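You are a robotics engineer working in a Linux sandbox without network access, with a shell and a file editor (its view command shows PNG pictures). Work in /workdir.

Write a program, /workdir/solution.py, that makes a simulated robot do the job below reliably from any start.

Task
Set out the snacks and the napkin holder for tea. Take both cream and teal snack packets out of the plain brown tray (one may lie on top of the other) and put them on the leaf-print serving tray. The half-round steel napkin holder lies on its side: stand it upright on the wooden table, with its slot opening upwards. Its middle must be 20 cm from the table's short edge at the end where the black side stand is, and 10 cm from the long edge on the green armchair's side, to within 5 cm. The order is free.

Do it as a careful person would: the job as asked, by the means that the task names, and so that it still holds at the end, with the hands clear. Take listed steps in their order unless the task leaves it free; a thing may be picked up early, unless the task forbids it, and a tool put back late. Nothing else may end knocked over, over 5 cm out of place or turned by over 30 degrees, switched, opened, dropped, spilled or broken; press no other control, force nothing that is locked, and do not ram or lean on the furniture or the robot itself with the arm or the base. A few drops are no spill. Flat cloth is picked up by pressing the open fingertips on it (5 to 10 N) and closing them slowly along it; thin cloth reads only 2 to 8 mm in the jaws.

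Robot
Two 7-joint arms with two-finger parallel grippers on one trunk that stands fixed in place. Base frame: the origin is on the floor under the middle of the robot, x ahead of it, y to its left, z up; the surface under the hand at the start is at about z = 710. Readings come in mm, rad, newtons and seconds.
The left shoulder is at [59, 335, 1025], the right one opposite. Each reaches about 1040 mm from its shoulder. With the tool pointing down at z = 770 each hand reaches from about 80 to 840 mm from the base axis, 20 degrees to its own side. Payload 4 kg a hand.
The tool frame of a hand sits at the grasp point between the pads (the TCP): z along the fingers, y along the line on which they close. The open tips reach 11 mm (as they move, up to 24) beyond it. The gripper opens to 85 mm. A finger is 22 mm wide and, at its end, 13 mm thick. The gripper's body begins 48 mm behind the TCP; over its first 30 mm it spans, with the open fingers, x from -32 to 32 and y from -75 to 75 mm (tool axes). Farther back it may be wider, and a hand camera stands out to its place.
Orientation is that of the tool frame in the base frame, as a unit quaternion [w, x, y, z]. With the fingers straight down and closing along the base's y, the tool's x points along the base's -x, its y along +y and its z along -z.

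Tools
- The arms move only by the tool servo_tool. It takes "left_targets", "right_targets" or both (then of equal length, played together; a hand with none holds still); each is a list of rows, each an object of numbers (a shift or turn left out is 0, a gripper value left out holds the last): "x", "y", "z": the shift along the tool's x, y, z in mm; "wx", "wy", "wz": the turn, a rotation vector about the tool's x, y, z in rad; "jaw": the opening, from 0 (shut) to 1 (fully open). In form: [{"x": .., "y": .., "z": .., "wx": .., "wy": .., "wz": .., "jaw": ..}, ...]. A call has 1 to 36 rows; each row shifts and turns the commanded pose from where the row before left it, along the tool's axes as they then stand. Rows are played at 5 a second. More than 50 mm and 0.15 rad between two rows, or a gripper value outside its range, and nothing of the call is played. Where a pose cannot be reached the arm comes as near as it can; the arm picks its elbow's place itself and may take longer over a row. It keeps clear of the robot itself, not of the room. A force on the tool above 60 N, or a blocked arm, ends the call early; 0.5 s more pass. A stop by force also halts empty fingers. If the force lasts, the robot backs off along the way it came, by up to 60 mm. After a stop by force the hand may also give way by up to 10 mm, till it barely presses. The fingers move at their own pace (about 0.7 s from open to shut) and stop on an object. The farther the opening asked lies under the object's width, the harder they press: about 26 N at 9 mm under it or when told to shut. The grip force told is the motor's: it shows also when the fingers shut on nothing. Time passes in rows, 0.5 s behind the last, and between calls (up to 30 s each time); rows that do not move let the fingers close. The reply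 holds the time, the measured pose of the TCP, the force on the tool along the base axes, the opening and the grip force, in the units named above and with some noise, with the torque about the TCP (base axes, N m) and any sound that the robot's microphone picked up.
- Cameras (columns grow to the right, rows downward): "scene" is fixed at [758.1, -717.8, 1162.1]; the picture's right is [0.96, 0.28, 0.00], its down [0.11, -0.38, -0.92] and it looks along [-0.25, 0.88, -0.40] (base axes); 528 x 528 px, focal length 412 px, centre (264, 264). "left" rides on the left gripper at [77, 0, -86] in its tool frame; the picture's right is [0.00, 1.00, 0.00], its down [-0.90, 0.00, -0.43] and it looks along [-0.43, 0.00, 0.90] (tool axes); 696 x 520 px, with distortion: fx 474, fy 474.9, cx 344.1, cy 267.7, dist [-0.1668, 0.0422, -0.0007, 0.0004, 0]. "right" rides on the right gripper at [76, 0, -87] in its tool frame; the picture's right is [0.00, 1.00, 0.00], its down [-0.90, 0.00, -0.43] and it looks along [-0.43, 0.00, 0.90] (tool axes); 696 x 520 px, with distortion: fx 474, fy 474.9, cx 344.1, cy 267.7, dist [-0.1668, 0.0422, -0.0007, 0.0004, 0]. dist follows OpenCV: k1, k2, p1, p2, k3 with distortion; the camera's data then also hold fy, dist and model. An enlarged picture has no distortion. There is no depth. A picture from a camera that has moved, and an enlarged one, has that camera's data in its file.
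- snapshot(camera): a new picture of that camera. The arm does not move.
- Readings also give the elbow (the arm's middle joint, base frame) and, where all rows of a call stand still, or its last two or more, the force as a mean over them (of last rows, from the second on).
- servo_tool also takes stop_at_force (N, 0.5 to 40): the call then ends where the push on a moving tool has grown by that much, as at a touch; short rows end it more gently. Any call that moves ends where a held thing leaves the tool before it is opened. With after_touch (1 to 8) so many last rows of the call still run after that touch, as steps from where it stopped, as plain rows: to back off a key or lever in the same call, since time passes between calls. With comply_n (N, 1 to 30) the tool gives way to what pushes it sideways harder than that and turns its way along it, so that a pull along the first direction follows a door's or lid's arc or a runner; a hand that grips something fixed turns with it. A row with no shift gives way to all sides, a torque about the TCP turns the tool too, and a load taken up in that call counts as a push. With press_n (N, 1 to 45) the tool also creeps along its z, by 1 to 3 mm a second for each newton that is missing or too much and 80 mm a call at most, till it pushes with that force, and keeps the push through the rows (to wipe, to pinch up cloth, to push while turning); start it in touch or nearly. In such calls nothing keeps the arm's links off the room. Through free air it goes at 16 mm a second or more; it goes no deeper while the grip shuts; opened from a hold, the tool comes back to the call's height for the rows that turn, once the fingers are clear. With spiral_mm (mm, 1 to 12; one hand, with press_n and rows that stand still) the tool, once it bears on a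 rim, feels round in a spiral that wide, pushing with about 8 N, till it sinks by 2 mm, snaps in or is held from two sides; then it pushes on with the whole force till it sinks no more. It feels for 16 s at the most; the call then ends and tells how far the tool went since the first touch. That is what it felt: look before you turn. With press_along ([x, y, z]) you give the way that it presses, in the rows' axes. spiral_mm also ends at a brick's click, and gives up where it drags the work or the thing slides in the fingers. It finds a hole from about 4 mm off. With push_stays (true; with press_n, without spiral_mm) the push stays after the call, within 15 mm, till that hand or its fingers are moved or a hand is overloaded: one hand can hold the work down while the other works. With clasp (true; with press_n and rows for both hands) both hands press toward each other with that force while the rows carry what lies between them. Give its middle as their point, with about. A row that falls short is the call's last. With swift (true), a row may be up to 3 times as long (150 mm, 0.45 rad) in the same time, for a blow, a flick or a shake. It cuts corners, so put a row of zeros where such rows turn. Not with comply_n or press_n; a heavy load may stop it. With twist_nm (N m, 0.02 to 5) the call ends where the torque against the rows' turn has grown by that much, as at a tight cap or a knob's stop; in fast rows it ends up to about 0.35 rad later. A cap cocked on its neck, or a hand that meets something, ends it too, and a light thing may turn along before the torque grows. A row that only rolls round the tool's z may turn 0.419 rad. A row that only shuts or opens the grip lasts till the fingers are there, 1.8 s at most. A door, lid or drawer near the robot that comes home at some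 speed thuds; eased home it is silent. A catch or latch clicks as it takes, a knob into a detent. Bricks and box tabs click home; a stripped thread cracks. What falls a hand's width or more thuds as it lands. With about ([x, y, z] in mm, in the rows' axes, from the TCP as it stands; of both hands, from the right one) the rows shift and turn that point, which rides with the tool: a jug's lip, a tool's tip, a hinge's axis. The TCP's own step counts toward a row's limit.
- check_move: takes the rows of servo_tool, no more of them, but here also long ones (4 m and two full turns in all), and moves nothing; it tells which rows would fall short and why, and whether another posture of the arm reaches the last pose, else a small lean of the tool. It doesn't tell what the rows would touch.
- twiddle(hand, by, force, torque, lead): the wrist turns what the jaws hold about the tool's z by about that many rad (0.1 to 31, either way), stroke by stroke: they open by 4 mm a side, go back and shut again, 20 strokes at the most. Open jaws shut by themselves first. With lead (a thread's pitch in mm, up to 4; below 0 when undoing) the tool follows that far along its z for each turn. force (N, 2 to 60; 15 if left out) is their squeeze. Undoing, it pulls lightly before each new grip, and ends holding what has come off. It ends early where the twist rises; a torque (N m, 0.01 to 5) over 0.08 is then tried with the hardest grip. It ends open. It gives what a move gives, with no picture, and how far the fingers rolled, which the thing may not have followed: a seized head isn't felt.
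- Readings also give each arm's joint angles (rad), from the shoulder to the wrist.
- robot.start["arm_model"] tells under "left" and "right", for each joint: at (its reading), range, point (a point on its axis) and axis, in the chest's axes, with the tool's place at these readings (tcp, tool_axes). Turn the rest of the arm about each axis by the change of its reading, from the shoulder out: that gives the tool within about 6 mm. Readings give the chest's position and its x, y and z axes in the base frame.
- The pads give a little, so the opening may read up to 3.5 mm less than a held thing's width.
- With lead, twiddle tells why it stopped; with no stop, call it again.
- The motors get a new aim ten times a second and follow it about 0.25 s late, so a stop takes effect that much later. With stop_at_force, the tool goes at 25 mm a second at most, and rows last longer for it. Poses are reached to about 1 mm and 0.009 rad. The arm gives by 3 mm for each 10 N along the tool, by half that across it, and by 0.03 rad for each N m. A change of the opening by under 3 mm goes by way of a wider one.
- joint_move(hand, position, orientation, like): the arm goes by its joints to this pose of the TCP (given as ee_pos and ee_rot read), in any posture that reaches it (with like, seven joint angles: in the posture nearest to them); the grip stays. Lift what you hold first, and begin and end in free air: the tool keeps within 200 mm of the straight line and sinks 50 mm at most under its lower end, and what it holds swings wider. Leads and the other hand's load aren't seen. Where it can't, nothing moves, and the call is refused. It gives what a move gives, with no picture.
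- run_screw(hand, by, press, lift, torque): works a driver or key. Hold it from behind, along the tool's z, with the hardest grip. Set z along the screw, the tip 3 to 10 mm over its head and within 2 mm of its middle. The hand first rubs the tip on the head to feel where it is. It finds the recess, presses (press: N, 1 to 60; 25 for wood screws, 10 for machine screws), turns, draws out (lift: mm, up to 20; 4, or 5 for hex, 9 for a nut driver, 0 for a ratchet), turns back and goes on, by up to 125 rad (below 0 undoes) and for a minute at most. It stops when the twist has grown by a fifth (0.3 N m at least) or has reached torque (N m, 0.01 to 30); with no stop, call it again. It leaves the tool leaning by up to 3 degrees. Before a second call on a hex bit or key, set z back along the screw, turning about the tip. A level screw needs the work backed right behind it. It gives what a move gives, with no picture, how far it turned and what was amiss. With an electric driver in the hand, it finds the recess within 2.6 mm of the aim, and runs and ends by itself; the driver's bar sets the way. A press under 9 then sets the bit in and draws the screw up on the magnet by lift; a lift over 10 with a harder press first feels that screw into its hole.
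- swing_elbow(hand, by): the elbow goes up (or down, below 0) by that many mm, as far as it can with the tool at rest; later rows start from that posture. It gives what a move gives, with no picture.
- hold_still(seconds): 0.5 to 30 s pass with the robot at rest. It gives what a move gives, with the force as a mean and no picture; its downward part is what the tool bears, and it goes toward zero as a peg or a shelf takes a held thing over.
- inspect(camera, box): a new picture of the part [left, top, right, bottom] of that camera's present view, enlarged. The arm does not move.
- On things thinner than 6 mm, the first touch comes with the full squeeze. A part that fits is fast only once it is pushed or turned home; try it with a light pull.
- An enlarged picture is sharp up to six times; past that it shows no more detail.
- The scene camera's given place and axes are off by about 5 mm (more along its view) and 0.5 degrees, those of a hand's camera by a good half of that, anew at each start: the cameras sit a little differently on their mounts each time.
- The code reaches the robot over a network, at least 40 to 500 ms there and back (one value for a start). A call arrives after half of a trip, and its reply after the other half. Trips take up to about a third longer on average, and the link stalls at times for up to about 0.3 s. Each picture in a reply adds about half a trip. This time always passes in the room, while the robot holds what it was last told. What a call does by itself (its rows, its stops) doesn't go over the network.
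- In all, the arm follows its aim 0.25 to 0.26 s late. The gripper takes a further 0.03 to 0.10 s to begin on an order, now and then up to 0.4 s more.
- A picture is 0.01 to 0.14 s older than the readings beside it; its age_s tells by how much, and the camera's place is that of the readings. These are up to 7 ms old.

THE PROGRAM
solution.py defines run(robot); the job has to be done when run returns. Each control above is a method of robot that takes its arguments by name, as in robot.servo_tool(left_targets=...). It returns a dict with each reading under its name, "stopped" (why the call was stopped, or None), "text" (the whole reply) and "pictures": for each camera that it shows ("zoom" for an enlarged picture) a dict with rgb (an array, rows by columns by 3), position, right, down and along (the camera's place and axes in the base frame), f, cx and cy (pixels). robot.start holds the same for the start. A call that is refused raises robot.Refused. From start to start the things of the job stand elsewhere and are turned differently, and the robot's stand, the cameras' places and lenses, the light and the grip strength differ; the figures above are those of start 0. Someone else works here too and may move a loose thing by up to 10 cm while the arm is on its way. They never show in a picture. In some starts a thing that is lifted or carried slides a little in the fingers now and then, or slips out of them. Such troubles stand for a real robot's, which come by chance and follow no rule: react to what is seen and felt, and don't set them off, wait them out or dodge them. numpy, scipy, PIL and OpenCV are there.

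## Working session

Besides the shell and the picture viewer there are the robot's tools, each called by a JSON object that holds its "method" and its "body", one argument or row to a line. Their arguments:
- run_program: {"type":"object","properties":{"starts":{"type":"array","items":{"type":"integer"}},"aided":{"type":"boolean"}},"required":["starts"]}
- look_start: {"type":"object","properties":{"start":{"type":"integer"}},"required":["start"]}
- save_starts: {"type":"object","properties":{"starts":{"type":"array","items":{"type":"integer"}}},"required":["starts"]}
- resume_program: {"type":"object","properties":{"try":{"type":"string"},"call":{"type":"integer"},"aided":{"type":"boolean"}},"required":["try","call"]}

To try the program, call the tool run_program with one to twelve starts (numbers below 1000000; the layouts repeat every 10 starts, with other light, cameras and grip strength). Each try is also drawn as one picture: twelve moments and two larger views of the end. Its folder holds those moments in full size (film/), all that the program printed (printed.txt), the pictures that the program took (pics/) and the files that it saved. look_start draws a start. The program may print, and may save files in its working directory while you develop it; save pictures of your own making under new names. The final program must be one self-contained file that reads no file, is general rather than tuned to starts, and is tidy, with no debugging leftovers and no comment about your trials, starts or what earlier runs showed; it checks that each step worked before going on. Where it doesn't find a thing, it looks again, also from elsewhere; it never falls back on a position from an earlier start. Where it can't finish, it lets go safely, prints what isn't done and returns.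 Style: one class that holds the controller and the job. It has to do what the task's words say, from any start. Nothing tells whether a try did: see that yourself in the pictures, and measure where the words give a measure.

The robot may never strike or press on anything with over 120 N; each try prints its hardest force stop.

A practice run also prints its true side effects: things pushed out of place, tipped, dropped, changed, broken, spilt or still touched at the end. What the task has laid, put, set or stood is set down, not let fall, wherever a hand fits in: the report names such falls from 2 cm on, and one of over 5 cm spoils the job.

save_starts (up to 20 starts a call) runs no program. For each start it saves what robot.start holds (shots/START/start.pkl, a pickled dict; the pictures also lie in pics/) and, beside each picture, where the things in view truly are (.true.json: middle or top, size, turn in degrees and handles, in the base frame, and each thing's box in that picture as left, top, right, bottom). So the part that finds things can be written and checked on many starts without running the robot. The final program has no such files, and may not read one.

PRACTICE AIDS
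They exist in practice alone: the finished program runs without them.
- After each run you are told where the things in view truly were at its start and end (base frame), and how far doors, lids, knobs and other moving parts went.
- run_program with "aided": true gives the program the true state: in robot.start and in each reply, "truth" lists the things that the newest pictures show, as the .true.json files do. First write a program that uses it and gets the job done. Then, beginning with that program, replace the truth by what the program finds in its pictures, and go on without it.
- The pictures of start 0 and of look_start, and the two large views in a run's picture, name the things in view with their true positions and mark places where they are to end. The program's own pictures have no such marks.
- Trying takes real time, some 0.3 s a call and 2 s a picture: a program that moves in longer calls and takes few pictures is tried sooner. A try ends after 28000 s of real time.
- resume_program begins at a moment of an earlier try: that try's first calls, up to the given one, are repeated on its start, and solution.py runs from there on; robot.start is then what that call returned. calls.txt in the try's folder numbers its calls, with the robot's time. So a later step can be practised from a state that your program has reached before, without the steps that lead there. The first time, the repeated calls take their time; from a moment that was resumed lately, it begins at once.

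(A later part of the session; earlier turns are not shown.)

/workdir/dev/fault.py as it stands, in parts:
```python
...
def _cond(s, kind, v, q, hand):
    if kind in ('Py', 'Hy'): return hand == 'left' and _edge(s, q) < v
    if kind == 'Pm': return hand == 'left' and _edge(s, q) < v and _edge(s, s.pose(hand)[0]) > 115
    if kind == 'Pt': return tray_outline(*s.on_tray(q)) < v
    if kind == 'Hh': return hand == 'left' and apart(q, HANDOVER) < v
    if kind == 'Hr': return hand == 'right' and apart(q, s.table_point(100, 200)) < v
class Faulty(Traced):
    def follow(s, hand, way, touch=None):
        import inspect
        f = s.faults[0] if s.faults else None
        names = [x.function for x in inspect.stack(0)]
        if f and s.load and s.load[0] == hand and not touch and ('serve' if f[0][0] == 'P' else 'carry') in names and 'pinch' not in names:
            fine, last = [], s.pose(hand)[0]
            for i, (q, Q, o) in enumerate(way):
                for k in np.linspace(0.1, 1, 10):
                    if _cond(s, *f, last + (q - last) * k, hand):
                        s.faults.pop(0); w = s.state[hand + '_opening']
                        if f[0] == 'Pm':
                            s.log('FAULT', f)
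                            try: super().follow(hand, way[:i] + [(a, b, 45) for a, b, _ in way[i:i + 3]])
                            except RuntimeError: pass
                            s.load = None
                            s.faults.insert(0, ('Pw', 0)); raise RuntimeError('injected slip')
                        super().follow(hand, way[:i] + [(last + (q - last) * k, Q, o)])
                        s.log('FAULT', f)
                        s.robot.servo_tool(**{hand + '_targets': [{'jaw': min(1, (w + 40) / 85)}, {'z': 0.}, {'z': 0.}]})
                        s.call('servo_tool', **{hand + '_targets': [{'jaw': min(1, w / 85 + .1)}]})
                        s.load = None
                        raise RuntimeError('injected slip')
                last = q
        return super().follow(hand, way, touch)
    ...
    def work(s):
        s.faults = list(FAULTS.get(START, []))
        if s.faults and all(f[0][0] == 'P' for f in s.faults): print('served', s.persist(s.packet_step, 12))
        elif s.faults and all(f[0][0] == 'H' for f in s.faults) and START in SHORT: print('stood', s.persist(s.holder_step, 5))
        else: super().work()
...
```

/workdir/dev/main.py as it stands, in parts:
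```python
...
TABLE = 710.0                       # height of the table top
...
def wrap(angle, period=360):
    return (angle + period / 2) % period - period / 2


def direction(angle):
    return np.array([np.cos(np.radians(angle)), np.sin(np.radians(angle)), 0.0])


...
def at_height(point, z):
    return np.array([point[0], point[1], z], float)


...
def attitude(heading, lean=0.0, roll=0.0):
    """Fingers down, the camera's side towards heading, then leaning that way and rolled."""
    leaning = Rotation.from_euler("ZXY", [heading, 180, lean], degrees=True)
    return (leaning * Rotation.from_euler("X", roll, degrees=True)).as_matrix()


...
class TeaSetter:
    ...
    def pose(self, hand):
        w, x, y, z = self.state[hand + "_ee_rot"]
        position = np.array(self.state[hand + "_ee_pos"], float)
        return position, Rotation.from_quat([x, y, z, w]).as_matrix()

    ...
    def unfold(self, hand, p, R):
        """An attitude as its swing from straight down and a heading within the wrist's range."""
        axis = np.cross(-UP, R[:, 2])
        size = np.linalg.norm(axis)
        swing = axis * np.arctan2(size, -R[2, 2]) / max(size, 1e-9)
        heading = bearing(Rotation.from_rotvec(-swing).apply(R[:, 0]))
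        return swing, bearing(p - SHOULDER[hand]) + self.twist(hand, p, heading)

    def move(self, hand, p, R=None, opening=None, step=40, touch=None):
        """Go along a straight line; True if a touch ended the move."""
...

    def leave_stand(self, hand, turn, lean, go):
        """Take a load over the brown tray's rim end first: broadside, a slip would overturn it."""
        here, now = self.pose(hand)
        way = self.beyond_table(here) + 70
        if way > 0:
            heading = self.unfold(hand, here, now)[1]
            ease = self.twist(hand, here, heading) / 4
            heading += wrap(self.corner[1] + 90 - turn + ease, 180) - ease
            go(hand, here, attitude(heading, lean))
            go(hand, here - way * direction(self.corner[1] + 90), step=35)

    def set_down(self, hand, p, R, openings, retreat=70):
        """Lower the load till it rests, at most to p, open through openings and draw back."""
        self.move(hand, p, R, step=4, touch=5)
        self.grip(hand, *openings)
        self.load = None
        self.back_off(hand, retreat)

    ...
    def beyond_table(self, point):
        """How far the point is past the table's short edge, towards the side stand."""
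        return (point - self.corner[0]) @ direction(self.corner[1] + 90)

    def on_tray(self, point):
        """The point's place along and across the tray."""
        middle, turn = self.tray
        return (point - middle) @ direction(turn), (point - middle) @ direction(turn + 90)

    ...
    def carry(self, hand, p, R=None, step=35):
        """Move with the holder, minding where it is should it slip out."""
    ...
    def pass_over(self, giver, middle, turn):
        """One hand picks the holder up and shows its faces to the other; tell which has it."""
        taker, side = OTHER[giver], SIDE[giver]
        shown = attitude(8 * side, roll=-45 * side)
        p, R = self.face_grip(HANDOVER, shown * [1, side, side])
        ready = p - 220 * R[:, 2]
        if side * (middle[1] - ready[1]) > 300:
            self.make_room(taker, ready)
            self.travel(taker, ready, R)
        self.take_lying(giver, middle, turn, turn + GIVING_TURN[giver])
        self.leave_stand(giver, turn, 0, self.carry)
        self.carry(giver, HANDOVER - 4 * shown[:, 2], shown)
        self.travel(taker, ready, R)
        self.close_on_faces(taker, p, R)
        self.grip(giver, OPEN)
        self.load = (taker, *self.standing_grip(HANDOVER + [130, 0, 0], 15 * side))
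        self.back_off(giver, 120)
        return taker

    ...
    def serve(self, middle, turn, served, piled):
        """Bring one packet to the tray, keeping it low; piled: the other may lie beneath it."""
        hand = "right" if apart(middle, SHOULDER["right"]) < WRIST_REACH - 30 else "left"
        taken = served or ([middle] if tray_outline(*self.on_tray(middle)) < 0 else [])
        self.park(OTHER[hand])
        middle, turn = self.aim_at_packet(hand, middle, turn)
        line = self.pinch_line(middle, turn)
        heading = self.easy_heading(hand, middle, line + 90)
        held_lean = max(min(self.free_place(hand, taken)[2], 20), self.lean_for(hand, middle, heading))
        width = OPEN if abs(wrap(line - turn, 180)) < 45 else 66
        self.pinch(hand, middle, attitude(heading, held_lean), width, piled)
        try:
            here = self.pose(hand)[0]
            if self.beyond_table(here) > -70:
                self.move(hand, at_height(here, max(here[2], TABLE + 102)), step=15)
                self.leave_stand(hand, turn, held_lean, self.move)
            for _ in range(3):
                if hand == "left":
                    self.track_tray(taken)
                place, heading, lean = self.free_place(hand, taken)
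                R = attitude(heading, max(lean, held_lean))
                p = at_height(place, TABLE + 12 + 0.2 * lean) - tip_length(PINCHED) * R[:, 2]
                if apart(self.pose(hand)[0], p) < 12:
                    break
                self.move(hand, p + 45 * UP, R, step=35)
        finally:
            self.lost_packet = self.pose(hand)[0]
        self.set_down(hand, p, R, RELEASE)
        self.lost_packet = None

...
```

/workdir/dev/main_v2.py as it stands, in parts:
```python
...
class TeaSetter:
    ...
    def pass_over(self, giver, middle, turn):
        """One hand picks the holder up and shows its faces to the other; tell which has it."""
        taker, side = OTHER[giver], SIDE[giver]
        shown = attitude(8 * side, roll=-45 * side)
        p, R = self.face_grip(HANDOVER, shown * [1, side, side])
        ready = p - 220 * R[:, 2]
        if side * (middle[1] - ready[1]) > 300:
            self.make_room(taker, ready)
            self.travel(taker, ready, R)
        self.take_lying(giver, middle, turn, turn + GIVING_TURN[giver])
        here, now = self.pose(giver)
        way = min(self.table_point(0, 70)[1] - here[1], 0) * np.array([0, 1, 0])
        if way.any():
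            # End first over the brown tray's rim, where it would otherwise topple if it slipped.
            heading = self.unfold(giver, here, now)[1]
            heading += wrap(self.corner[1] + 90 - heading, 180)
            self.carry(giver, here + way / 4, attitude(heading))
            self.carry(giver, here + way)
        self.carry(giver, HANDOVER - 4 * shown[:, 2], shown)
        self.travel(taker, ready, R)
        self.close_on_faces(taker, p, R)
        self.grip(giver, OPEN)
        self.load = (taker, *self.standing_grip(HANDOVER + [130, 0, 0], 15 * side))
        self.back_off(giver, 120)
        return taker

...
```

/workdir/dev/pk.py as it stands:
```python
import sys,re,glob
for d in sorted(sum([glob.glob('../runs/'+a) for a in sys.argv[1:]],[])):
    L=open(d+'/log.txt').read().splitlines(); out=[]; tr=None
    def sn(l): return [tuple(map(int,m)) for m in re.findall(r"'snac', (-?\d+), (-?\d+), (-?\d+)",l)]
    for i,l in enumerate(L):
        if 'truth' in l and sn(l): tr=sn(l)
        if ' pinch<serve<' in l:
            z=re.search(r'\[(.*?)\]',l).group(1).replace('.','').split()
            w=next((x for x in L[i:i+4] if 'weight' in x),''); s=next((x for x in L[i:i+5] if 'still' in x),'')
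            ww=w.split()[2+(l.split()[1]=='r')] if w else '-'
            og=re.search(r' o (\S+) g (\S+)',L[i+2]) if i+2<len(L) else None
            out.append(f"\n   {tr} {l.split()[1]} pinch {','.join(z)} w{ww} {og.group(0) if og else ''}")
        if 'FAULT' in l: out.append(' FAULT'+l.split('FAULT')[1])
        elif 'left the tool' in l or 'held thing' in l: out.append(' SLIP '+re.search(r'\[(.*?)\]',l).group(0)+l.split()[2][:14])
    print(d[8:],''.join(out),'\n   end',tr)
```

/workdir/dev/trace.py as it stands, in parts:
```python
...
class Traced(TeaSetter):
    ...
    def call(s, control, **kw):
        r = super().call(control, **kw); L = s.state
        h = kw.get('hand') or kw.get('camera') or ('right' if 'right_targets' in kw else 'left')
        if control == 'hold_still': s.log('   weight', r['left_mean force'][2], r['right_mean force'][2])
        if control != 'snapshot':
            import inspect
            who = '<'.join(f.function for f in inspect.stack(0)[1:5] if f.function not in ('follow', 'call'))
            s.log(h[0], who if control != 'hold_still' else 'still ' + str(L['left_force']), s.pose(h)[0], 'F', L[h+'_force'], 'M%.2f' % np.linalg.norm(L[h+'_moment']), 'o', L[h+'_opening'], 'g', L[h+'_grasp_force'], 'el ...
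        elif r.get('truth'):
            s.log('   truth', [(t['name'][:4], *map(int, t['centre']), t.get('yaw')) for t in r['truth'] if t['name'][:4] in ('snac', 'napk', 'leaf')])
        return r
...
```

```bash
cd /workdir/runs; cut -c1-170 021_start209/log.txt | grep -v "travel\|aim_at\|back_off\|find" | sed -e 's/ el \[[^]]*\]//' -e "s/, ('napk.*//" | uniq -f1 | sed -n '8,75p'
```

```text
  59.7 l still [-0.5, 0.6, -1.2] [617. 234. 793.] F [-0.5, 0.6, -1.2] M0.05 o 4.7 g 22.4 
  61.3 l move<serve [618. 234. 812.] F [0.4, 0.1, -0.1] M0.02 o 4.7 g 22.5 
  65.2 l move<leave_stand [617. 234. 812.] F [0.2, 0.4, 0.0] M0.05 o 4.7 g 22.4 
  65.2 FAULT ('Pm', 22)
  67.3 l move<leave_stand [618.  30. 811.] F [0.1, 0.4, -0.2] M0.04 o 45.0 g 0.0 
  67.3 LET GO
  68.9 l grip<let_go [618.  30. 811.] F [-0.6, -0.2, -0.1] M0.02 o 74.6 g 0.1 
  75.6    truth [('snac', 620, 96, 742, None), ('snac', 612, 227, 722, None)
  98.8 l move<pinch [619. 113. 796.] F [0.3, 0.3, 0.3] M0.06 o 66.0 g 0.0 
 104.0 l move<pinch [618. 112. 739.] F [0.6, 0.8, 1.4] M0.03 o 66.0 g 0.1 21 (left hand): the force on the tool changed by as muc
 106.1 l pinch<serve<packet_step<persist [618. 112. 737.] F [-0.8, 0.4, 2.0] M0.04 o 66.0 g 0.3 
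 110.3 l pinch<serve [620. 114. 744.] F [-0.4, 0.5, 3.2] M0.03 o 6.9 g 11.4 
 112.1 l move<pinch [619. 113. 775.] F [-0.3, 0.4, 0.5] M0.02 o 4.9 g 7.5 
 114.0    weight -0.54 -0.2
 114.0 l still [0.0, 0.7, -0.9] [619. 113. 775.] F [0.0, 0.7, -0.9] M0.03 o 4.6 g 6.5 
 115.7 l move<serve [619. 113. 812.] F [-1.0, -0.2, -0.7] M0.03 o 3.5 g 5.3 
 117.0 l move<leave_stand [619. 113. 812.] F [1.0, 0.0, -0.6] M0.02 o 3.5 g 6.1 
 118.8 l move<leave_stand [620.  30. 811.] F [-0.8, 0.5, -0.8] M0.02 o 3.5 g 6.4 
 118.8    truth [('snac', 618, 5, 775, None), ('snac', 614, 232, 722, None)
 124.3 l move<serve [ 358. -401.  797.] F [-0.4, -0.6, 0.2] M0.06 o 3.4 g 4.5 
 124.3    truth [('snac', 362, -428, 762, None), ('snac', 614, 232, 722, None)
 129.4 l move<set_down [ 357. -403.  749.] F [0.1, 1.1, 3.9] M0.03 o 2.9 g 4.4 
 132.1 l grip<set_down [ 357. -403.  747.] F [0.1, 0.0, -0.1] M0.11 o 66.8 g 0.1 
 145.2    truth [('snac', 367, -330, 725, None), ('snac', 614, 232, 722, None)
 165.2 l move<pinch [613. 238. 796.] F [-0.2, -0.7, -0.8] M0.02 o 85.2 g 0.0 
 170.8 l move<pinch [614. 237. 735.] F [0.6, 0.6, 0.3] M0.04 o 85.2 g 0.2 24 (left hand): the force on the tool changed by as muc
 172.9 l pinch<serve<packet_step<persist [615. 236. 733.] F [-0.1, 0.8, 2.1] M0.03 o 85.2 g 0.2 
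 176.5 l pinch<serve [616. 240. 745.] F [-1.3, -0.8, 1.2] M0.05 o 6.8 g 12.9 
 178.2 l move<pinch [615. 239. 775.] F [0.3, 0.3, -0.3] M0.04 o 5.9 g 12.0 
 180.1    weight -0.55 -0.11
 180.1 l still [-0.2, 0.2, -1.0] [615. 239. 775.] F [-0.2, 0.2, -1.0] M0.01 o 6.2 g 12.1 
 181.9 l move<serve [615. 240. 813.] F [0.8, 0.8, -0.5] M0.02 o 6.2 g 11.1 
 185.8 l move<leave_stand [615. 240. 813.] F [-0.2, 0.5, -0.1] M0.05 o 6.2 g 11.9 
 185.8 FAULT ('Pm', 77)
 187.7 l move<leave_stand [617.  89. 812.] F [0.3, -0.5, -0.1] M0.04 o 45.1 g 0.1 
 187.7 LET GO
 189.3 l grip<let_go [616.  89. 812.] F [0.4, -1.0, 0.6] M0.04 o 75.4 g 0.1 
 196.0    truth [('snac', 367, -330, 725, None), ('snac', 628, 184, 740, None)
 218.4 l move<pinch [627. 193. 794.] F [0.2, 0.2, 0.5] M0.05 o 66.7 g 0.0 
 222.4 l move<pinch [628. 190. 754.] F [-0.1, -0.5, 1.2] M0.02 o 66.7 g 0.1 15 (left hand): the force on the tool changed by as muc
 224.5 l pinch<serve<packet_step<persist [628. 188. 752.] F [-0.1, -1.0, 2.1] M0.05 o 66.7 g 0.0 
 228.8 l pinch<serve [628. 191. 759.] F [-0.8, 0.6, 2.0] M0.05 o 5.3 g 1.5 
 230.3 l move<pinch [629. 191. 774.] F [0.1, -0.6, 2.1] M0.05 o 4.8 g 0.1 3 (left hand): the held thing left the tool; the comman
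 230.3 LET GO
 231.8 l grip<let_go [628. 191. 773.] F [0.2, 0.1, 0.3] M0.01 o 34.9 g 0.1 
 238.6    truth [('snac', 367, -330, 725, None), ('snac', 623, 190, 732, None)
 262.7 l move<pinch [618. 197. 794.] F [-0.6, -0.2, 0.3] M0.01 o 84.4 g 0.0 
 267.5 l move<pinch [618. 197. 745.] F [-0.7, 0.7, 0.4] M0.01 o 84.4 g 0.0 19 (left hand): the force on the tool changed by as muc
 269.6 l pinch<serve<packet_step<persist [619. 197. 740.] F [-0.5, 2.3, 1.2] M0.10 o 84.4 g 0.3 
 273.4 l pinch<serve [616. 200. 752.] F [-0.8, 0.2, -0.1] M0.04 o 6.0 g 8.0 
 275.1 l move<pinch [616. 198. 784.] F [-0.5, -0.8, -0.2] M0.11 o 6.0 g 7.6 
 277.0    weight -0.39 0.0
 277.0 l still [-0.3, 0.3, 0.7] [616. 198. 784.] F [-0.3, 0.3, 0.7] M0.09 o 6.0 g 7.0 
 278.5 l move<serve [616. 199. 812.] F [-0.2, -0.1, -1.1] M0.05 o 5.4 g 6.0 
 281.1 l move<leave_stand [615. 199. 812.] F [-0.1, 1.4, -1.0] M0.05 o 3.5 g 4.2 
 283.2 l move<leave_stand [617.  29. 811.] F [0.2, -0.3, -0.2] M0.05 o 3.5 g 3.4 
 283.2    truth [('snac', 367, -330, 725, None), ('snac', 622, 29, 772, None)
 288.8 l move<serve [ 361. -420.  796.] F [-0.4, 0.1, -0.7] M0.01 o 4.1 g 4.3 
 288.8    truth [('snac', 367, -330, 725, None), ('snac', 362, -429, 759, None)
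 293.7 l move<set_down [ 361. -423.  753.] F [-0.1, 0.7, 3.7] M0.01 o 3.6 g 4.8 
 295.8 l grip<set_down [ 361. -422.  750.] F [-0.5, -0.1, 0.4] M0.03 o 60.0 g 0.0 
 308.9    truth [('snac', 367, -330, 724, None), ('snac', 364, -433, 725, None)
```

```bash
cd /workdir/runs; for d in 01[4-9]_* 02*; do grep -B2 "left the tool" $d/log.txt 2>/dev/null| grep -v "truth\|find\|weight" | sed -e 's/ el \[[^]]*\]//' -e 's/ F \[[^]]*\]//' -e 's/(left hand).*//; s/(right hand).*//' | cut -c1-95 | tail -n 40 | sed "s/^/$d /"; done | grep -v "^021_start20[1-9]\|^021_start211" | grep -v -- "--" | head -110
```

```text
015_start11   48.0 l move<pinch<serve [600. 179. 794.] M0.06 o 7.3 g 9.2 
015_start11   49.6 r still [-0.3, 0.2, -0.1] [ 520. -580. 1030.] M0.03 o 85.6 g 0.1 
015_start11   50.5 l move<serve<packet_step [600. 179. 797.] M0.03 o 5.9 g 0.0 2 
016_start65  162.0 l pinch<serve<packet_step<persist [611. 177. 732.] M0.03 o 85.5 g 0.2 
016_start65  165.2 l pinch<serve<packet_step [610. 180. 746.] M0.03 o 7.7 g 10.2 
016_start65  166.8 l move<pinch<serve [610. 179. 777.] M0.05 o 6.2 g 0.1 4 
016_start66  123.2    text t: 123.2 ; left_ee_pos: [655.0, 234.0, 792.4] ; left_ee_rot: [-0.126, -0.688, 0.
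016_start66  123.2 l still [-0.3, -0.5, 0.4] [655. 234. 792.] M0.03 o 6.8 g 0.2 
016_start66  124.2 l move<set_down<pinch [655. 234. 792.] M0.02 o 6.8 g 0.5 1 
017_start102   50.2 l pinch<serve<packet_step<persist [612. 224. 749.] M0.02 o 85.2 g 0.3 
017_start102   54.1 l pinch<serve [612. 224. 762.] M0.04 o 8.1 g 7.0 
017_start102   56.3 l move<pinch [612. 224. 794.] M0.03 o 6.0 g 0.1 4 
017_start104  102.5 l still [-0.9, 0.2, -0.6] [661. 186. 777.] M0.02 o 8.0 g 6.9 
017_start104  103.9 l move<serve [661. 185. 814.] M0.04 o 6.1 g 0.0 
017_start104  104.7 l move<serve [661. 183. 813.] M0.20 o 6.1 g 0.1 1 
017_start105  104.5 r pinch<serve<packet_step<persist [ 425. -352.  753.] M0.05 o 66.4 g 0.2 
017_start105  108.3 r pinch<serve [ 425. -352.  760.] M0.05 o 5.2 g 2.6 
017_start105  110.0 r move<pinch [ 424. -351.  792.] M0.02 o 4.7 g 0.1 4 
017_start105  150.2 l still [-0.1, 0.6, -0.8] [ 588.  255. 1089.] M0.02 o 85.4 g 0.1 
017_start105  152.6 r move<serve [ 310. -514.  792.] M0.01 o 5.9 g 0.0 7 
017_start110  202.5 r move<pinch [ 404. -150.  731.] M0.03 o 85.0 g 0.5 24 
017_start110  204.3 r pinch<serve<packet_step<persist [ 404. -150.  730.] M0.10 o 85.0 g 0.9 
017_start110  207.2 r pinch<serve [ 404. -150.  745.] M0.02 o 16.2 g 5.8 9 
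018_start122   52.4 l move<take_lying [571. 353. 730.] M0.01 o 85.2 g 0.1 
018_start122   54.2 l grip<take_lying [571. 353. 731.] M0.08 o 75.7 g 21.3 
018_start122   57.0 l move<carry [570. 354. 795.] M0.04 o 60.9 g 0.0 6 
018_start124   95.7 l move<take_lying [611.  28. 729.] M0.02 o 85.4 g 0.0 
018_start124   97.5 l grip<take_lying [610.  28. 730.] M0.04 o 80.4 g 31.9 
018_start124  100.0 l move<carry [609.  31. 795.] M0.02 o 59.9 g 0.1 6 
018_start124  139.7 l move<take_lying [609.  29. 731.] M0.02 o 84.8 g 0.0 
018_start124  141.5 l grip<take_lying [609.  29. 732.] M0.04 o 79.8 g 33.3 
018_start124  144.5 l move<carry [610.  30. 793.] M0.05 o 60.7 g 0.0 6 
018_start124  263.8 l grip<take_lying [610.  30. 732.] M0.09 o 80.6 g 33.3 
018_start124  266.0 l move<carry [607.  31. 794.] M0.02 o 80.6 g 33.0 
018_start124  270.4 l move<carry [ 690. -116.  792.] M0.03 o 60.3 g 0.1 12 
018_start124  297.7 r move<take_lying [ 698. -199.  728.] M0.02 o 83.3 g 0.1 
018_start124  299.7 r grip<take_lying [ 698. -199.  729.] M0.17 o 75.8 g 33.6 
018_start124  302.1 r move<carry [ 697. -198.  795.] M0.01 o 60.4 g 0.0 6 
019_start153  152.4 l move<take_lying [617. 301. 730.] M0.02 o 85.4 g 0.0 
019_start153  154.0 l grip<take_lying [617. 301. 730.] M0.10 o 75.7 g 27.9 
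019_start153  156.3 l move<carry [618. 301. 796.] M0.03 o 60.0 g 0.1 6 
019_start153  185.6 l move<take_lying [612. 306. 730.] M0.06 o 85.3 g 0.1 
019_start153  187.3 l grip<take_lying [611. 306. 731.] M0.13 o 75.7 g 27.5 
019_start153  189.5 l move<carry [613. 306. 795.] M0.01 o 60.6 g 0.1 6 
019_start153  219.5 l move<take_lying [610. 313. 731.] M0.04 o 85.2 g 0.1 
019_start153  220.9 l grip<take_lying [610. 312. 732.] M0.15 o 75.6 g 26.7 
019_start153  223.0 l move<carry [609. 312. 796.] M0.02 o 59.4 g 0.1 6 
019_start157  173.5 l move<carry [622. 304. 794.] M0.02 o 75.5 g 23.5 
019_start157  176.1 l move<carry [621. 224. 794.] M0.04 o 75.5 g 23.4 
019_start157  179.2 l move<carry [621. -18. 795.] M0.02 o 60.5 g 0.0 8 
019_start157  239.3 l move<take_lying [608.  11. 752.] M0.05 o 85.0 g 0.0 
019_start157  241.1 l grip<take_lying [608.  11. 752.] M0.02 o 75.8 g 23.6 
019_start157  243.7 l move<carry [606.  11. 796.] M0.03 o 60.1 g 0.0 4 
019_start163  174.9 l move<carry [619. 301. 794.] M0.03 o 76.0 g 38.8 
019_start163  177.5 l move<carry [618. 220. 795.] M0.02 o 76.0 g 38.1 
019_start163  180.4 l move<carry [619. -26. 794.] M0.03 o 59.8 g 0.0 8 
020_start185  158.8 l still [-0.5, -0.5, 0.3] [ 588.  255. 1089.] M0.03 o 85.0 g 0.0 
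020_start185  160.4 r move<serve [ 317. -397.  793.] M0.02 o 6.8 g 6.8 
020_start185  162.7 r move<set_down [ 316. -399.  763.] M0.03 o 5.1 g 0.1 9 
020_start188  208.8 l pinch<serve<packet_step<persist [604. 178. 727.] M0.06 o 85.1 g 0.9 
020_start188  212.5 l pinch<serve [604. 179. 741.] M0.04 o 7.3 g 7.5 
020_start188  214.4 l move<pinch [603. 179. 772.] M0.04 o 7.3 g 4.0 4 
021_start210   46.8 l pinch<serve<packet_step<persist [665. 181. 748.] M0.07 o 85.0 g 0.4 
021_start210   50.5 l pinch<serve [664. 182. 761.] M0.02 o 7.2 g 9.0 
021_start210   52.4 l move<pinch [663. 182. 794.] M0.04 o 6.1 g 0.0 4 
021_start210  273.4 l move<serve [ 400. -137.  791.] M0.34 o 6.6 g 0.0 11 
021_start210  424.6 l still [-0.5, 0.0, -0.2] [ 588.  255. 1089.] M0.02 o 84.8 g 0.0 
021_start210  425.4 r move<set_down [ 404. -163.  790.] M0.02 o 5.8 g 0.0 1 
```

```bash
cd /workdir/dev; python - <<'E'
s=open('main.py').read()
def rep(a,b,n=1):
    global s
    assert s.count(a)==n,(a,s.count(a))
    s=s.replace(a,b)
a=s.index('    def leave_stand'); b=s.index('    def set_down')
s=s[:a]+s[b:]
rep('''        self.leave_stand(giver, turn, 0, self.carry)
''','''        here, now = self.pose(giver)
        way = self.way_to_table(here)
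        if way.any():
            # End first over the brown tray's rim, where it would otherwise topple if it slipped.
            heading = self.unfold(giver, here, now)[1]
            heading += wrap(self.corner[1] + 90 - heading, 180)
            self.carry(giver, here + way / 4, attitude(heading))
            self.carry(giver, here + way)
''')
rep('''    def on_tray(self, point):''','''    def way_to_table(self, point):
        """The shift, if any, that takes a load from the side stand to well over the table."""
        return -max(self.beyond_table(point) + 70, 0) * direction(self.corner[1] + 90)

    def on_tray(self, point):''')
rep('''            if self.beyond_table(here) > -70:
                self.move(hand, at_height(here, max(here[2], TABLE + 102)), step=15)
                self.leave_stand(hand, turn, held_lean, self.move)
''','''            way = self.way_to_table(here)
            if way.any():
                self.move(hand, at_height(here, max(here[2], TABLE + 102)), step=15)
                self.move(hand, at_height(here + way, TABLE + 102), step=35)
''')
open('main.py','w').write(s)

s=open('fault.py').read()
rep('''    if kind == 'Pt':''','''    if kind == 'Pl': return q[2] > v
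    if kind == 'Pt':''')
rep(" and 'pinch' not in names:"," and ('pinch' not in names or f[0] == 'Pl') and 'set_down' not in names:")
rep('''                        s.load = None
                        raise RuntimeError('injected slip')''','''                        s.load = None
                        if f[0] == 'Pl' and s.faults and s.faults[0] == 'next': s.faults[0] = ('Pw', 0)
                        raise RuntimeError('injected slip')''')
rep("all(f[0][0] == 'P' for f in s.faults): print('served'","s.faults[0][0][0] == 'P': print('served'")
rep("if f and s.load and","if f and f[0] != 'Pw' and s.load and")
open('fault.py','w').write(s)
s=open('pk.py').read()
rep("""if ' pinch<serve<' in l:""","""if re.search(r' pinch<serve \\[',l):""")
rep("og=re.search(r' o (\\S+) g (\\S+)',L[i+2]) if i+2<len(L) else None","og=re.search(r' o (\\S+) g (\\S+)',L[i+1]) if i+1<len(L) else None")
open('pk.py','w').write(s)
s=open('trace.py').read()
rep("t.get('yaw'))","t.get('yaw') or t.get('size'))")
open('trace.py','w').write(s)
E
cat > f1.py <<'E'
FAULTS = {220: [('Pl', 775)], 221: [('Pl', 785)], 222: [('Pl', 800)], 223: [('Pl', 810)], 224: [('Pl', 790), ('Pl', 790)],
          225: [('Pl', 805), ('Pl', 780), ('Pl', 795)], 226: [('Pm', 110)], 227: [('Pm', 100)], 228: [('Pm', 90)], 229: [('Pm', 80)],
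          230: [('Pm', 70)], 231: [('Pl', 780), ('Pm', 85)]}
E
cat main.py trace.py fault.py f1.py > ../solution.py; python -c "import ast;ast.parse(open('../solution.py').read())"
```

```text
(no output)
```

{"method": "run_program", "body": {
  "starts": [220,221,222,223,224,225,226,227,228,229,230,231],
  "aided": true
}}

```text
start 220: the program ran to its end; ended at 178 s after 76 calls; force stops 0; side effects: none; picture: runs/022_start220/film.png
truly, at the start (base frame, mm): snack packet middle [661.0, 178.0, 742.0], turned 89.0 degrees; serving tray top [436.0, -147.0, 713.0], turned -179.0 degrees; snack packet middle [661.0, 177.0, 723.0], turned 90.0 degrees; napkin holder middle [621.0, 304.0, 725.0], turned 39.0 degrees; brown tray middle [722.0, 230.0, 731.0], turned -90.0 degrees; tea cup middle [776.0, 232.0, 743.0], turned 10.0 degrees; leaf-print serving tray middle [436.0, -147.0, 718.0], turned -179.0 degrees; tea cup middle [820.0, 277.0, 743.0], turned -92.0 degrees; tea cup middle [824.0, 205.0, 743.0], turned 80.0 degrees; tea cup middle [866.0, 251.0, 743.0], turned 87.0 degrees
truly, at the end (base frame, mm): snack packet middle [385.0, -151.0, 724.0]; serving tray top [436.0, -147.0, 713.0], turned -179.0 degrees; snack packet middle [517.0, -148.0, 724.0]; napkin holder middle [621.0, 304.0, 725.0], turned 39.0 degrees; leaf-print serving tray middle [436.0, -147.0, 718.0], turned -179.0 degrees; brown tray middle [722.0, 230.0, 731.0], turned -90.0 degrees; tea cup middle [776.0, 232.0, 743.0], turned 10.0 degrees; tea cup middle [820.0, 277.0, 743.0], turned -92.0 degrees; tea cup middle [824.0, 205.0, 743.0], turned 80.0 degrees; tea cup middle [866.0, 251.0, 743.0], turned 87.0 degrees
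Trying again: injected slip
served True

start 221: the program ran to its end; ended at 182 s after 69 calls; force stops 0; side effects: none; picture: runs/022_start221/film.png
truly, at the start (base frame, mm): snack packet middle [611.0, 178.0, 742.0], turned 89.0 degrees; serving tray top [326.0, -312.0, 713.0], turned -80.0 degrees; snack packet middle [611.0, 177.0, 723.0], turned 90.0 degrees; napkin holder middle [571.0, 304.0, 725.0], turned 39.0 degrees; brown tray middle [672.0, 231.0, 731.0], turned -90.0 degrees; leaf-print serving tray middle [326.0, -312.0, 718.0], turned -80.0 degrees; tea cup middle [726.0, 233.0, 743.0], turned 10.0 degrees; placemat middle [658.0, -525.0, 710.0]; tea cup middle [770.0, 278.0, 743.0], turned -92.0 degrees; tea cup middle [774.0, 205.0, 743.0], turned 80.0 degrees; tea cup middle [815.0, 251.0, 743.0], turned 87.0 degrees
truly, at the end (base frame, mm): snack packet middle [332.0, -357.0, 742.0]; serving tray top [326.0, -312.0, 713.0], turned -80.0 degrees; snack packet middle [339.0, -363.0, 721.0]; napkin holder middle [571.0, 304.0, 725.0], turned 39.0 degrees; leaf-print serving tray middle [326.0, -312.0, 718.0], turned -80.0 degrees; tea cup middle [726.0, 233.0, 743.0], turned 10.0 degrees; brown tray middle [672.0, 231.0, 731.0], turned -90.0 degrees; tea cup middle [770.0, 278.0, 743.0], turned -92.0 degrees; tea cup middle [774.0, 205.0, 743.0], turned 80.0 degrees; tea cup middle [815.0, 251.0, 743.0], turned 87.0 degrees
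Trying again: injected slip
Trying again: stopped in row 1 (left hand): the held thing left the tool
served True

start 222: the program ran to its end; ended at 180 s after 78 calls; force stops 0; side effects: none; picture: runs/022_start222/film.png
truly, at the start (base frame, mm): snack packet middle [611.0, 228.0, 742.0], turned 89.0 degrees; serving tray top [380.0, -209.0, 713.0], turned 82.0 degrees; snack packet middle [611.0, 227.0, 723.0], turned 90.0 degrees; napkin holder middle [571.0, 354.0, 725.0], turned 39.0 degrees; leaf-print serving tray middle [380.0, -209.0, 718.0], turned 82.0 degrees; brown tray middle [672.0, 280.0, 731.0], turned -90.0 degrees; tea cup middle [726.0, 282.0, 743.0], turned 10.0 degrees; tea cup middle [770.0, 327.0, 743.0], turned -92.0 degrees; tea cup middle [774.0, 255.0, 743.0], turned 80.0 degrees
truly, at the end (base frame, mm): snack packet middle [353.0, -265.0, 724.0]; serving tray top [380.0, -209.0, 713.0], turned 82.0 degrees; snack packet middle [399.0, -141.0, 726.0]; napkin holder middle [571.0, 354.0, 725.0], turned 39.0 degrees; leaf-print serving tray middle [380.0, -209.0, 718.0], turned 82.0 degrees; tea cup middle [726.0, 282.0, 743.0], turned 10.0 degrees; brown tray middle [672.0, 280.0, 731.0], turned -90.0 degrees; tea cup middle [774.0, 255.0, 743.0], turned 80.0 degrees; tea cup middle [770.0, 327.0, 743.0], turned -92.0 degrees; tea cup middle [816.0, 301.0, 743.0], turned 87.0 degrees
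Trying again: injected slip
served True

start 223: the program ran to its end; ended at 191 s after 78 calls; force stops 0; side effects: none; picture: runs/022_start223/film.png
truly, at the start (base frame, mm): snack packet middle [661.0, 178.0, 742.0], turned 89.0 degrees; serving tray top [544.0, -134.0, 713.0], turned -177.0 degrees; snack packet middle [661.0, 177.0, 723.0], turned 90.0 degrees; napkin holder middle [621.0, 304.0, 725.0], turned 39.0 degrees; leaf-print serving tray middle [544.0, -134.0, 718.0], turned -177.0 degrees; brown tray middle [722.0, 231.0, 731.0], turned -90.0 degrees; tea cup middle [776.0, 233.0, 743.0], turned 10.0 degrees
truly, at the end (base frame, mm): snack packet middle [473.0, -125.0, 727.0]; serving tray top [544.0, -134.0, 713.0], turned -177.0 degrees; snack packet middle [622.0, -129.0, 725.0]; napkin holder middle [621.0, 304.0, 725.0], turned 39.0 degrees; leaf-print serving tray middle [544.0, -134.0, 718.0], turned -177.0 degrees; brown tray middle [722.0, 230.0, 731.0], turned -90.0 degrees; tea cup middle [776.0, 233.0, 743.0], turned 10.0 degrees; tea cup middle [820.0, 278.0, 743.0], turned -92.0 degrees; tea cup middle [824.0, 205.0, 743.0], turned 80.0 degrees; tea cup middle [865.0, 251.0, 743.0], turned 87.0 degrees
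Trying again: injected slip
served True

start 224: the program ran to its end; ended at 217 s after 96 calls; force stops 0; side effects: none; picture: runs/022_start224/film.png
truly, at the start (base frame, mm): snack packet middle [661.0, 178.0, 742.0], turned 89.0 degrees; serving tray top [399.0, -288.0, 713.0], turned -75.0 degrees; snack packet middle [661.0, 177.0, 723.0], turned 90.0 degrees; napkin holder middle [621.0, 304.0, 725.0], turned 39.0 degrees; leaf-print serving tray middle [399.0, -288.0, 718.0], turned -75.0 degrees; brown tray middle [722.0, 230.0, 731.0], turned -90.0 degrees; tea cup middle [776.0, 232.0, 743.0], turned 10.0 degrees
truly, at the end (base frame, mm): snack packet middle [406.0, -353.0, 730.0]; serving tray top [399.0, -288.0, 713.0], turned -75.0 degrees; snack packet middle [385.0, -225.0, 725.0]; napkin holder middle [621.0, 304.0, 725.0], turned 39.0 degrees; leaf-print serving tray middle [399.0, -288.0, 718.0], turned -75.0 degrees; brown tray middle [722.0, 230.0, 731.0], turned -90.0 degrees; tea cup middle [776.0, 232.0, 743.0], turned 10.0 degrees; tea cup middle [820.0, 277.0, 743.0], turned -92.0 degrees; tea cup middle [824.0, 205.0, 743.0], turned 80.0 degrees; tea cup middle [866.0, 251.0, 743.0], turned 87.0 degrees
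Trying again: injected slip
Trying again: injected slip
served True

start 225: the program ran to its end; ended at 275 s after 116 calls; force stops 0; side effects: none; picture: runs/022_start225/film.png
truly, at the start (base frame, mm): snack packet middle [611.0, 178.0, 742.0], turned 89.0 degrees; serving tray top [315.0, -451.0, 713.0], turned -90.0 degrees; snack packet middle [611.0, 177.0, 723.0], turned 90.0 degrees; napkin holder middle [571.0, 304.0, 725.0], turned 39.0 degrees; table top [701.0, -720.0, 710.0], turned -90.0 degrees; brown tray middle [672.0, 230.0, 731.0], turned -90.0 degrees; tea cup middle [726.0, 232.0, 743.0], turned 10.0 degrees; tea cup middle [774.0, 205.0, 743.0], turned 80.0 degrees; tea cup middle [770.0, 277.0, 743.0], turned -92.0 degrees; tea cup middle [816.0, 251.0, 743.0], turned 87.0 degrees; leaf-print serving tray middle [315.0, -451.0, 718.0], turned -90.0 degrees; placemat middle [657.0, -525.0, 710.0]
truly, at the end (base frame, mm): snack packet middle [304.0, -499.0, 726.0]; serving tray top [315.0, -451.0, 713.0], turned -90.0 degrees; snack packet middle [311.0, -362.0, 724.0]; napkin holder middle [571.0, 304.0, 725.0], turned 39.0 degrees; leaf-print serving tray middle [315.0, -451.0, 718.0], turned -90.0 degrees; tea cup middle [726.0, 232.0, 743.0], turned 10.0 degrees; brown tray middle [672.0, 230.0, 731.0], turned -90.0 degrees; tea cup middle [770.0, 277.0, 743.0], turned -92.0 degrees; tea cup middle [774.0, 205.0, 743.0], turned 80.0 degrees; tea cup middle [816.0, 251.0, 743.0], turned 87.0 degrees
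Trying again: injected slip
Trying again: injected slip
Trying again: injected slip
served True

start 226: the program ran to its end; ended at 189 s after 77 calls; force stops 0; side effects: none; picture: runs/022_start226/film.png
truly, at the start (base frame, mm): snack packet middle [661.0, 228.0, 742.0], turned 89.0 degrees; serving tray top [366.0, -337.0, 713.0], turned -96.0 degrees; snack packet middle [661.0, 227.0, 723.0], turned 90.0 degrees; napkin holder middle [621.0, 354.0, 725.0], turned 39.0 degrees; leaf-print serving tray middle [366.0, -337.0, 718.0], turned -96.0 degrees; brown tray middle [722.0, 280.0, 731.0], turned -90.0 degrees; tea cup middle [776.0, 282.0, 743.0], turned 10.0 degrees; tea cup middle [824.0, 255.0, 743.0], turned 80.0 degrees; tea cup middle [820.0, 327.0, 743.0], turned -92.0 degrees
truly, at the end (base frame, mm): snack packet middle [379.0, -404.0, 725.0]; serving tray top [366.0, -337.0, 713.0], turned -96.0 degrees; snack packet middle [368.0, -275.0, 726.0]; napkin holder middle [622.0, 354.0, 725.0], turned 39.0 degrees; leaf-print serving tray middle [366.0, -337.0, 718.0], turned -96.0 degrees; brown tray middle [722.0, 280.0, 731.0], turned -90.0 degrees; tea cup middle [776.0, 282.0, 743.0], turned 10.0 degrees; tea cup middle [824.0, 255.0, 743.0], turned 80.0 degrees; tea cup middle [820.0, 327.0, 743.0], turned -92.0 degrees
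Trying again: injected slip
served True

start 227: the program ran to its end; ended at 194 s after 78 calls; force stops 0; side effects: none; picture: runs/022_start227/film.png
truly, at the start (base frame, mm): snack packet middle [661.0, 178.0, 742.0], turned 89.0 degrees; serving tray top [437.0, -159.0, 713.0], turned 89.0 degrees; snack packet middle [661.0, 177.0, 723.0], turned 90.0 degrees; napkin holder middle [621.0, 304.0, 725.0], turned 39.0 degrees; leaf-print serving tray middle [437.0, -159.0, 718.0], turned 89.0 degrees; brown tray middle [722.0, 230.0, 731.0], turned -90.0 degrees; tea cup middle [776.0, 232.0, 743.0], turned 10.0 degrees
truly, at the end (base frame, mm): snack packet middle [421.0, -216.0, 728.0]; serving tray top [437.0, -159.0, 713.0], turned 89.0 degrees; snack packet middle [421.0, -81.0, 723.0]; napkin holder middle [621.0, 304.0, 725.0], turned 39.0 degrees; leaf-print serving tray middle [437.0, -159.0, 718.0], turned 89.0 degrees; brown tray middle [722.0, 230.0, 731.0], turned -90.0 degrees; tea cup middle [776.0, 232.0, 743.0], turned 10.0 degrees; tea cup middle [820.0, 277.0, 743.0], turned -92.0 degrees; tea cup middle [824.0, 205.0, 743.0], turned 80.0 degrees; tea cup middle [866.0, 251.0, 743.0], turned 87.0 degrees
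Trying again: injected slip
served True

start 228: the program ran to its end; ended at 186 s after 78 calls; force stops 0; side effects: none; picture: runs/022_start228/film.png
truly, at the start (base frame, mm): snack packet middle [611.0, 228.0, 742.0], turned 89.0 degrees; serving tray top [390.0, -161.0, 713.0], turned 88.0 degrees; snack packet middle [611.0, 227.0, 723.0], turned 90.0 degrees; napkin holder middle [571.0, 354.0, 725.0], turned 39.0 degrees; leaf-print serving tray middle [390.0, -161.0, 718.0], turned 88.0 degrees; brown tray middle [672.0, 280.0, 731.0], turned -90.0 degrees; tea cup middle [726.0, 282.0, 743.0], turned 10.0 degrees; tea cup middle [770.0, 327.0, 743.0], turned -92.0 degrees; tea cup middle [774.0, 255.0, 743.0], turned 80.0 degrees; tea cup middle [816.0, 301.0, 743.0], turned 87.0 degrees
truly, at the end (base frame, mm): snack packet middle [413.0, -220.0, 726.0]; serving tray top [390.0, -161.0, 713.0], turned 88.0 degrees; snack packet middle [380.0, -92.0, 725.0]; napkin holder middle [571.0, 354.0, 725.0], turned 39.0 degrees; leaf-print serving tray middle [390.0, -161.0, 718.0], turned 88.0 degrees; tea cup middle [726.0, 282.0, 743.0], turned 10.0 degrees; brown tray middle [672.0, 280.0, 731.0], turned -90.0 degrees; tea cup middle [774.0, 255.0, 743.0], turned 80.0 degrees; tea cup middle [770.0, 327.0, 743.0], turned -92.0 degrees; tea cup middle [816.0, 301.0, 743.0], turned 87.0 degrees
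Trying again: injected slip
served True

start 229: the program ran to its end; ended at 209 s after 77 calls; force stops 0; side effects: none; picture: runs/022_start229/film.png
truly, at the start (base frame, mm): snack packet middle [611.0, 228.0, 742.0], turned 89.0 degrees; serving tray top [342.0, -347.0, 713.0], turned -77.0 degrees; snack packet middle [611.0, 227.0, 723.0], turned 90.0 degrees; napkin holder middle [571.0, 354.0, 725.0], turned 39.0 degrees; leaf-print serving tray middle [342.0, -347.0, 718.0], turned -77.0 degrees; brown tray middle [672.0, 281.0, 731.0], turned -90.0 degrees; tea cup middle [726.0, 283.0, 743.0], turned 10.0 degrees; tea cup middle [774.0, 255.0, 743.0], turned 80.0 degrees; placemat middle [658.0, -475.0, 710.0]; tea cup middle [770.0, 328.0, 743.0], turned -92.0 degrees; tea cup middle [815.0, 301.0, 743.0], turned 87.0 degrees
truly, at the end (base frame, mm): snack packet middle [357.0, -405.0, 725.0]; serving tray top [342.0, -347.0, 713.0], turned -77.0 degrees; snack packet middle [312.0, -275.0, 724.0]; napkin holder middle [571.0, 354.0, 725.0], turned 39.0 degrees; leaf-print serving tray middle [342.0, -347.0, 718.0], turned -77.0 degrees; tea cup middle [726.0, 283.0, 743.0], turned 10.0 degrees; brown tray middle [672.0, 281.0, 731.0], turned -90.0 degrees; tea cup middle [774.0, 255.0, 743.0], turned 80.0 degrees; tea cup middle [770.0, 328.0, 743.0], turned -92.0 degrees; tea cup middle [815.0, 301.0, 743.0], turned 87.0 degrees
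Trying again: injected slip
served True

start 230: the program ran to its end; ended at 174 s after 79 calls; force stops 0; side effects: none; picture: runs/022_start230/film.png
truly, at the start (base frame, mm): snack packet middle [661.0, 178.0, 742.0], turned 89.0 degrees; serving tray top [436.0, -147.0, 713.0], turned -179.0 degrees; snack packet middle [661.0, 177.0, 723.0], turned 90.0 degrees; napkin holder middle [621.0, 304.0, 725.0], turned 39.0 degrees; leaf-print serving tray middle [436.0, -147.0, 718.0], turned -179.0 degrees; brown tray middle [722.0, 230.0, 731.0], turned -90.0 degrees; tea cup middle [776.0, 232.0, 743.0], turned 10.0 degrees; tea cup middle [820.0, 277.0, 743.0], turned -92.0 degrees; tea cup middle [824.0, 205.0, 743.0], turned 80.0 degrees; tea cup middle [866.0, 251.0, 743.0], turned 87.0 degrees
truly, at the end (base frame, mm): snack packet middle [384.0, -150.0, 729.0]; serving tray top [436.0, -147.0, 713.0], turned -179.0 degrees; snack packet middle [532.0, -142.0, 726.0]; napkin holder middle [621.0, 304.0, 725.0], turned 39.0 degrees; leaf-print serving tray middle [436.0, -147.0, 718.0], turned -179.0 degrees; brown tray middle [722.0, 230.0, 731.0], turned -90.0 degrees; tea cup middle [776.0, 232.0, 743.0], turned 10.0 degrees; tea cup middle [820.0, 278.0, 743.0], turned -92.0 degrees; tea cup middle [824.0, 205.0, 743.0], turned 80.0 degrees; tea cup middle [866.0, 251.0, 743.0], turned 87.0 degrees
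Trying again: injected slip
served True

start 231: the program ran to its end; ended at 224 s after 95 calls; force stops 0; side effects: none; picture: runs/022_start231/film.png
truly, at the start (base frame, mm): snack packet middle [611.0, 178.0, 742.0], turned 89.0 degrees; serving tray top [326.0, -312.0, 713.0], turned -80.0 degrees; snack packet middle [611.0, 177.0, 723.0], turned 90.0 degrees; napkin holder middle [571.0, 304.0, 725.0], turned 39.0 degrees; brown tray middle [672.0, 231.0, 731.0], turned -90.0 degrees; tea cup middle [726.0, 233.0, 743.0], turned 10.0 degrees; tea cup middle [770.0, 278.0, 743.0], turned -92.0 degrees; tea cup middle [774.0, 205.0, 743.0], turned 80.0 degrees; leaf-print serving tray middle [326.0, -312.0, 718.0], turned -80.0 degrees; tea cup middle [815.0, 251.0, 743.0], turned 87.0 degrees
truly, at the end (base frame, mm): snack packet middle [318.0, -370.0, 724.0]; serving tray top [326.0, -312.0, 713.0], turned -80.0 degrees; snack packet middle [300.0, -233.0, 725.0]; napkin holder middle [571.0, 304.0, 725.0], turned 39.0 degrees; leaf-print serving tray middle [326.0, -312.0, 718.0], turned -80.0 degrees; tea cup middle [726.0, 233.0, 743.0], turned 10.0 degrees; brown tray middle [672.0, 230.0, 731.0], turned -90.0 degrees; tea cup middle [770.0, 278.0, 743.0], turned -92.0 degrees; tea cup middle [774.0, 205.0, 743.0], turned 80.0 degrees; tea cup middle [815.0, 251.0, 743.0], turned 87.0 degrees
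Trying again: injected slip
Trying again: injected slip
served True
```

```bash
cd /workdir/dev; python pk.py '022_*'
```

```text
022_start220 
   [(661, 178, 742), (661, 177, 723)] l pinch 664,180,757 w-  o 5.2 g 12.8 FAULT ('Pl', 775)
   [(667, 177, 738), (662, 177, 722)] l pinch 664,179,757 w-0.45  o 5.0 g 8.6
   [(385, -151, 724), (661, 177, 722)] l pinch 662,182,744 w-0.32  o 5.2 g 19.0 
   end [(385, -151, 724), (517, -148, 724)]
022_start221 
   [(611, 178, 742), (611, 177, 723)] l pinch 619,179,762 w-  o 7.7 g 6.2 FAULT ('Pl', 785)
   [(608, 174, 739), (614, 176, 722)] l pinch 614,174,752 w-0.99  o 7.6 g 8.8 SLIP [609. -15. 812.]move<serve
   [(599, -15, 737), (613, -9, 720)] r pinch 605,-18,740 w-0.92  o 8.7 g 10.5 
   end [(332, -357, 742), (339, -363, 721)]
022_start222 
   [(611, 228, 742), (611, 227, 723)] l pinch 610,227,760 w-0.39  o 5.7 g 9.6 FAULT ('Pl', 800)
   [(613, 226, 742), (612, 227, 722)] l pinch 610,229,758 w-0.68  o 4.9 g 13.3
   [(353, -265, 724), (611, 226, 722)] l pinch 612,226,746 w-0.49  o 5.7 g 10.8 
   end [(353, -265, 724), (399, -141, 726)]
022_start223 
   [(661, 178, 742), (661, 177, 723)] l pinch 663,177,761 w-0.52  o 7.5 g 6.3 FAULT ('Pl', 810)
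   [(661, 180, 743), (661, 177, 722)] l pinch 665,176,756 w-0.47  o 4.6 g 17.6
   [(473, -125, 727), (669, 177, 722)] l pinch 669,178,745 w-0.66  o 5.2 g 20.1 
   end [(473, -125, 727), (622, -129, 725)]
022_start224 
   [(661, 178, 742), (661, 177, 723)] l pinch 664,179,761 w-  o 6.9 g 4.6 FAULT ('Pl', 790)
   [(655, 179, 743), (662, 176, 722)] l pinch 660,183,757 w-0.65  o 5.1 g 12.0 FAULT ('Pl', 790)
   [(655, 176, 743), (662, 177, 722)] l pinch 661,181,757 w-0.63  o 5.4 g 7.9
   [(406, -353, 730), (663, 177, 722)] l pinch 660,177,745 w-0.42  o 5.4 g 15.8 
   end [(406, -353, 730), (385, -225, 725)]
022_start225 
   [(611, 178, 742), (611, 177, 723)] l pinch 614,179,762 w-0.31  o 6.6 g 6.5 FAULT ('Pl', 805)
   [(616, 180, 741), (612, 177, 722)] l pinch 610,182,757 w-  o 5.7 g 11.5 FAULT ('Pl', 780)
   [(616, 188, 743), (621, 177, 723)] l pinch 618,182,756 w-0.57  o 6.8 g 4.1 FAULT ('Pl', 795)
   [(607, 188, 738), (619, 177, 723)] l pinch 619,180,755 w-0.55  o 5.9 g 7.2
   [(304, -499, 726), (623, 177, 722)] l pinch 621,177,743 w-0.46  o 6.9 g 6.6 
   end [(304, -499, 726), (311, -362, 724)]
022_start226 
   [(661, 228, 742), (661, 227, 723)] l pinch 668,232,762 w-0.49  o 6.3 g 9.6 FAULT ('Pm', 110)
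   [(658, 218, 743), (664, 226, 721)] l pinch 666,226,755 w-0.66  o 5.1 g 7.8
   [(379, -404, 725), (665, 226, 722)] l pinch 668,226,745 w-0.45  o 6.9 g 11.2 
   end [(379, -404, 725), (368, -275, 726)]
022_start227 
   [(661, 178, 742), (661, 177, 723)] l pinch 664,172,761 w-0.27  o 6.8 g 3.9 FAULT ('Pm', 100)
   [(656, 142, 739), (662, 176, 722)] l pinch 644,151,756 w-0.47  o 7.6 g 5.8
   [(421, -216, 728), (656, 181, 722)] l pinch 658,178,744 w-0.54  o 7.3 g 4.0 
   end [(421, -216, 728), (421, -81, 723)]
022_start228 
   [(611, 228, 742), (611, 227, 723)] l pinch 614,227,760 w-0.54  o 4.5 g 27.0 FAULT ('Pm', 90)
   [(609, 180, 747), (612, 227, 723)] l pinch 607,178,754 w-0.3  o 5.5 g 5.8
   [(413, -220, 726), (612, 227, 723)] l pinch 610,226,745 w-0.34  o 7.3 g 5.0 
   end [(413, -220, 726), (380, -92, 725)]
022_start229 
   [(611, 228, 742), (611, 227, 723)] l pinch 613,235,762 w-0.49  o 7.7 g 8.2 FAULT ('Pm', 80)
   [(609, 179, 748), (611, 227, 722)] l pinch 610,184,756 w-0.41  o 6.5 g 5.7
   [(357, -405, 725), (612, 227, 722)] l pinch 613,227,744 w-0.5  o 5.9 g 6.7 
   end [(357, -405, 725), (312, -275, 724)]
022_start230 
   [(661, 178, 742), (661, 177, 723)] l pinch 669,174,760 w-0.49  o 5.8 g 6.0 FAULT ('Pm', 70)
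   [(675, 46, 738), (662, 176, 721)] l pinch 673,50,737 w-1.08  o 5.9 g 11.7
   [(384, -150, 729), (662, 176, 721)] l pinch 665,176,744 w-0.42  o 6.4 g 4.7 
   end [(384, -150, 729), (532, -142, 726)]
022_start231 
   [(611, 178, 742), (611, 177, 723)] l pinch 613,177,762 w-  o 7.2 g 6.0 FAULT ('Pl', 780)
   [(612, 178, 739), (612, 177, 722)] l pinch 611,178,757 w-0.63  o 5.6 g 6.1 FAULT ('Pm', 85)
   [(594, 139, 744), (611, 177, 722)] l pinch 608,140,756 w-0.37  o 4.6 g 7.6
   [(318, -370, 724), (612, 177, 722)] l pinch 610,173,746 w-0.51  o 5.8 g 5.1 
   end [(318, -370, 724), (300, -233, 725)]
```

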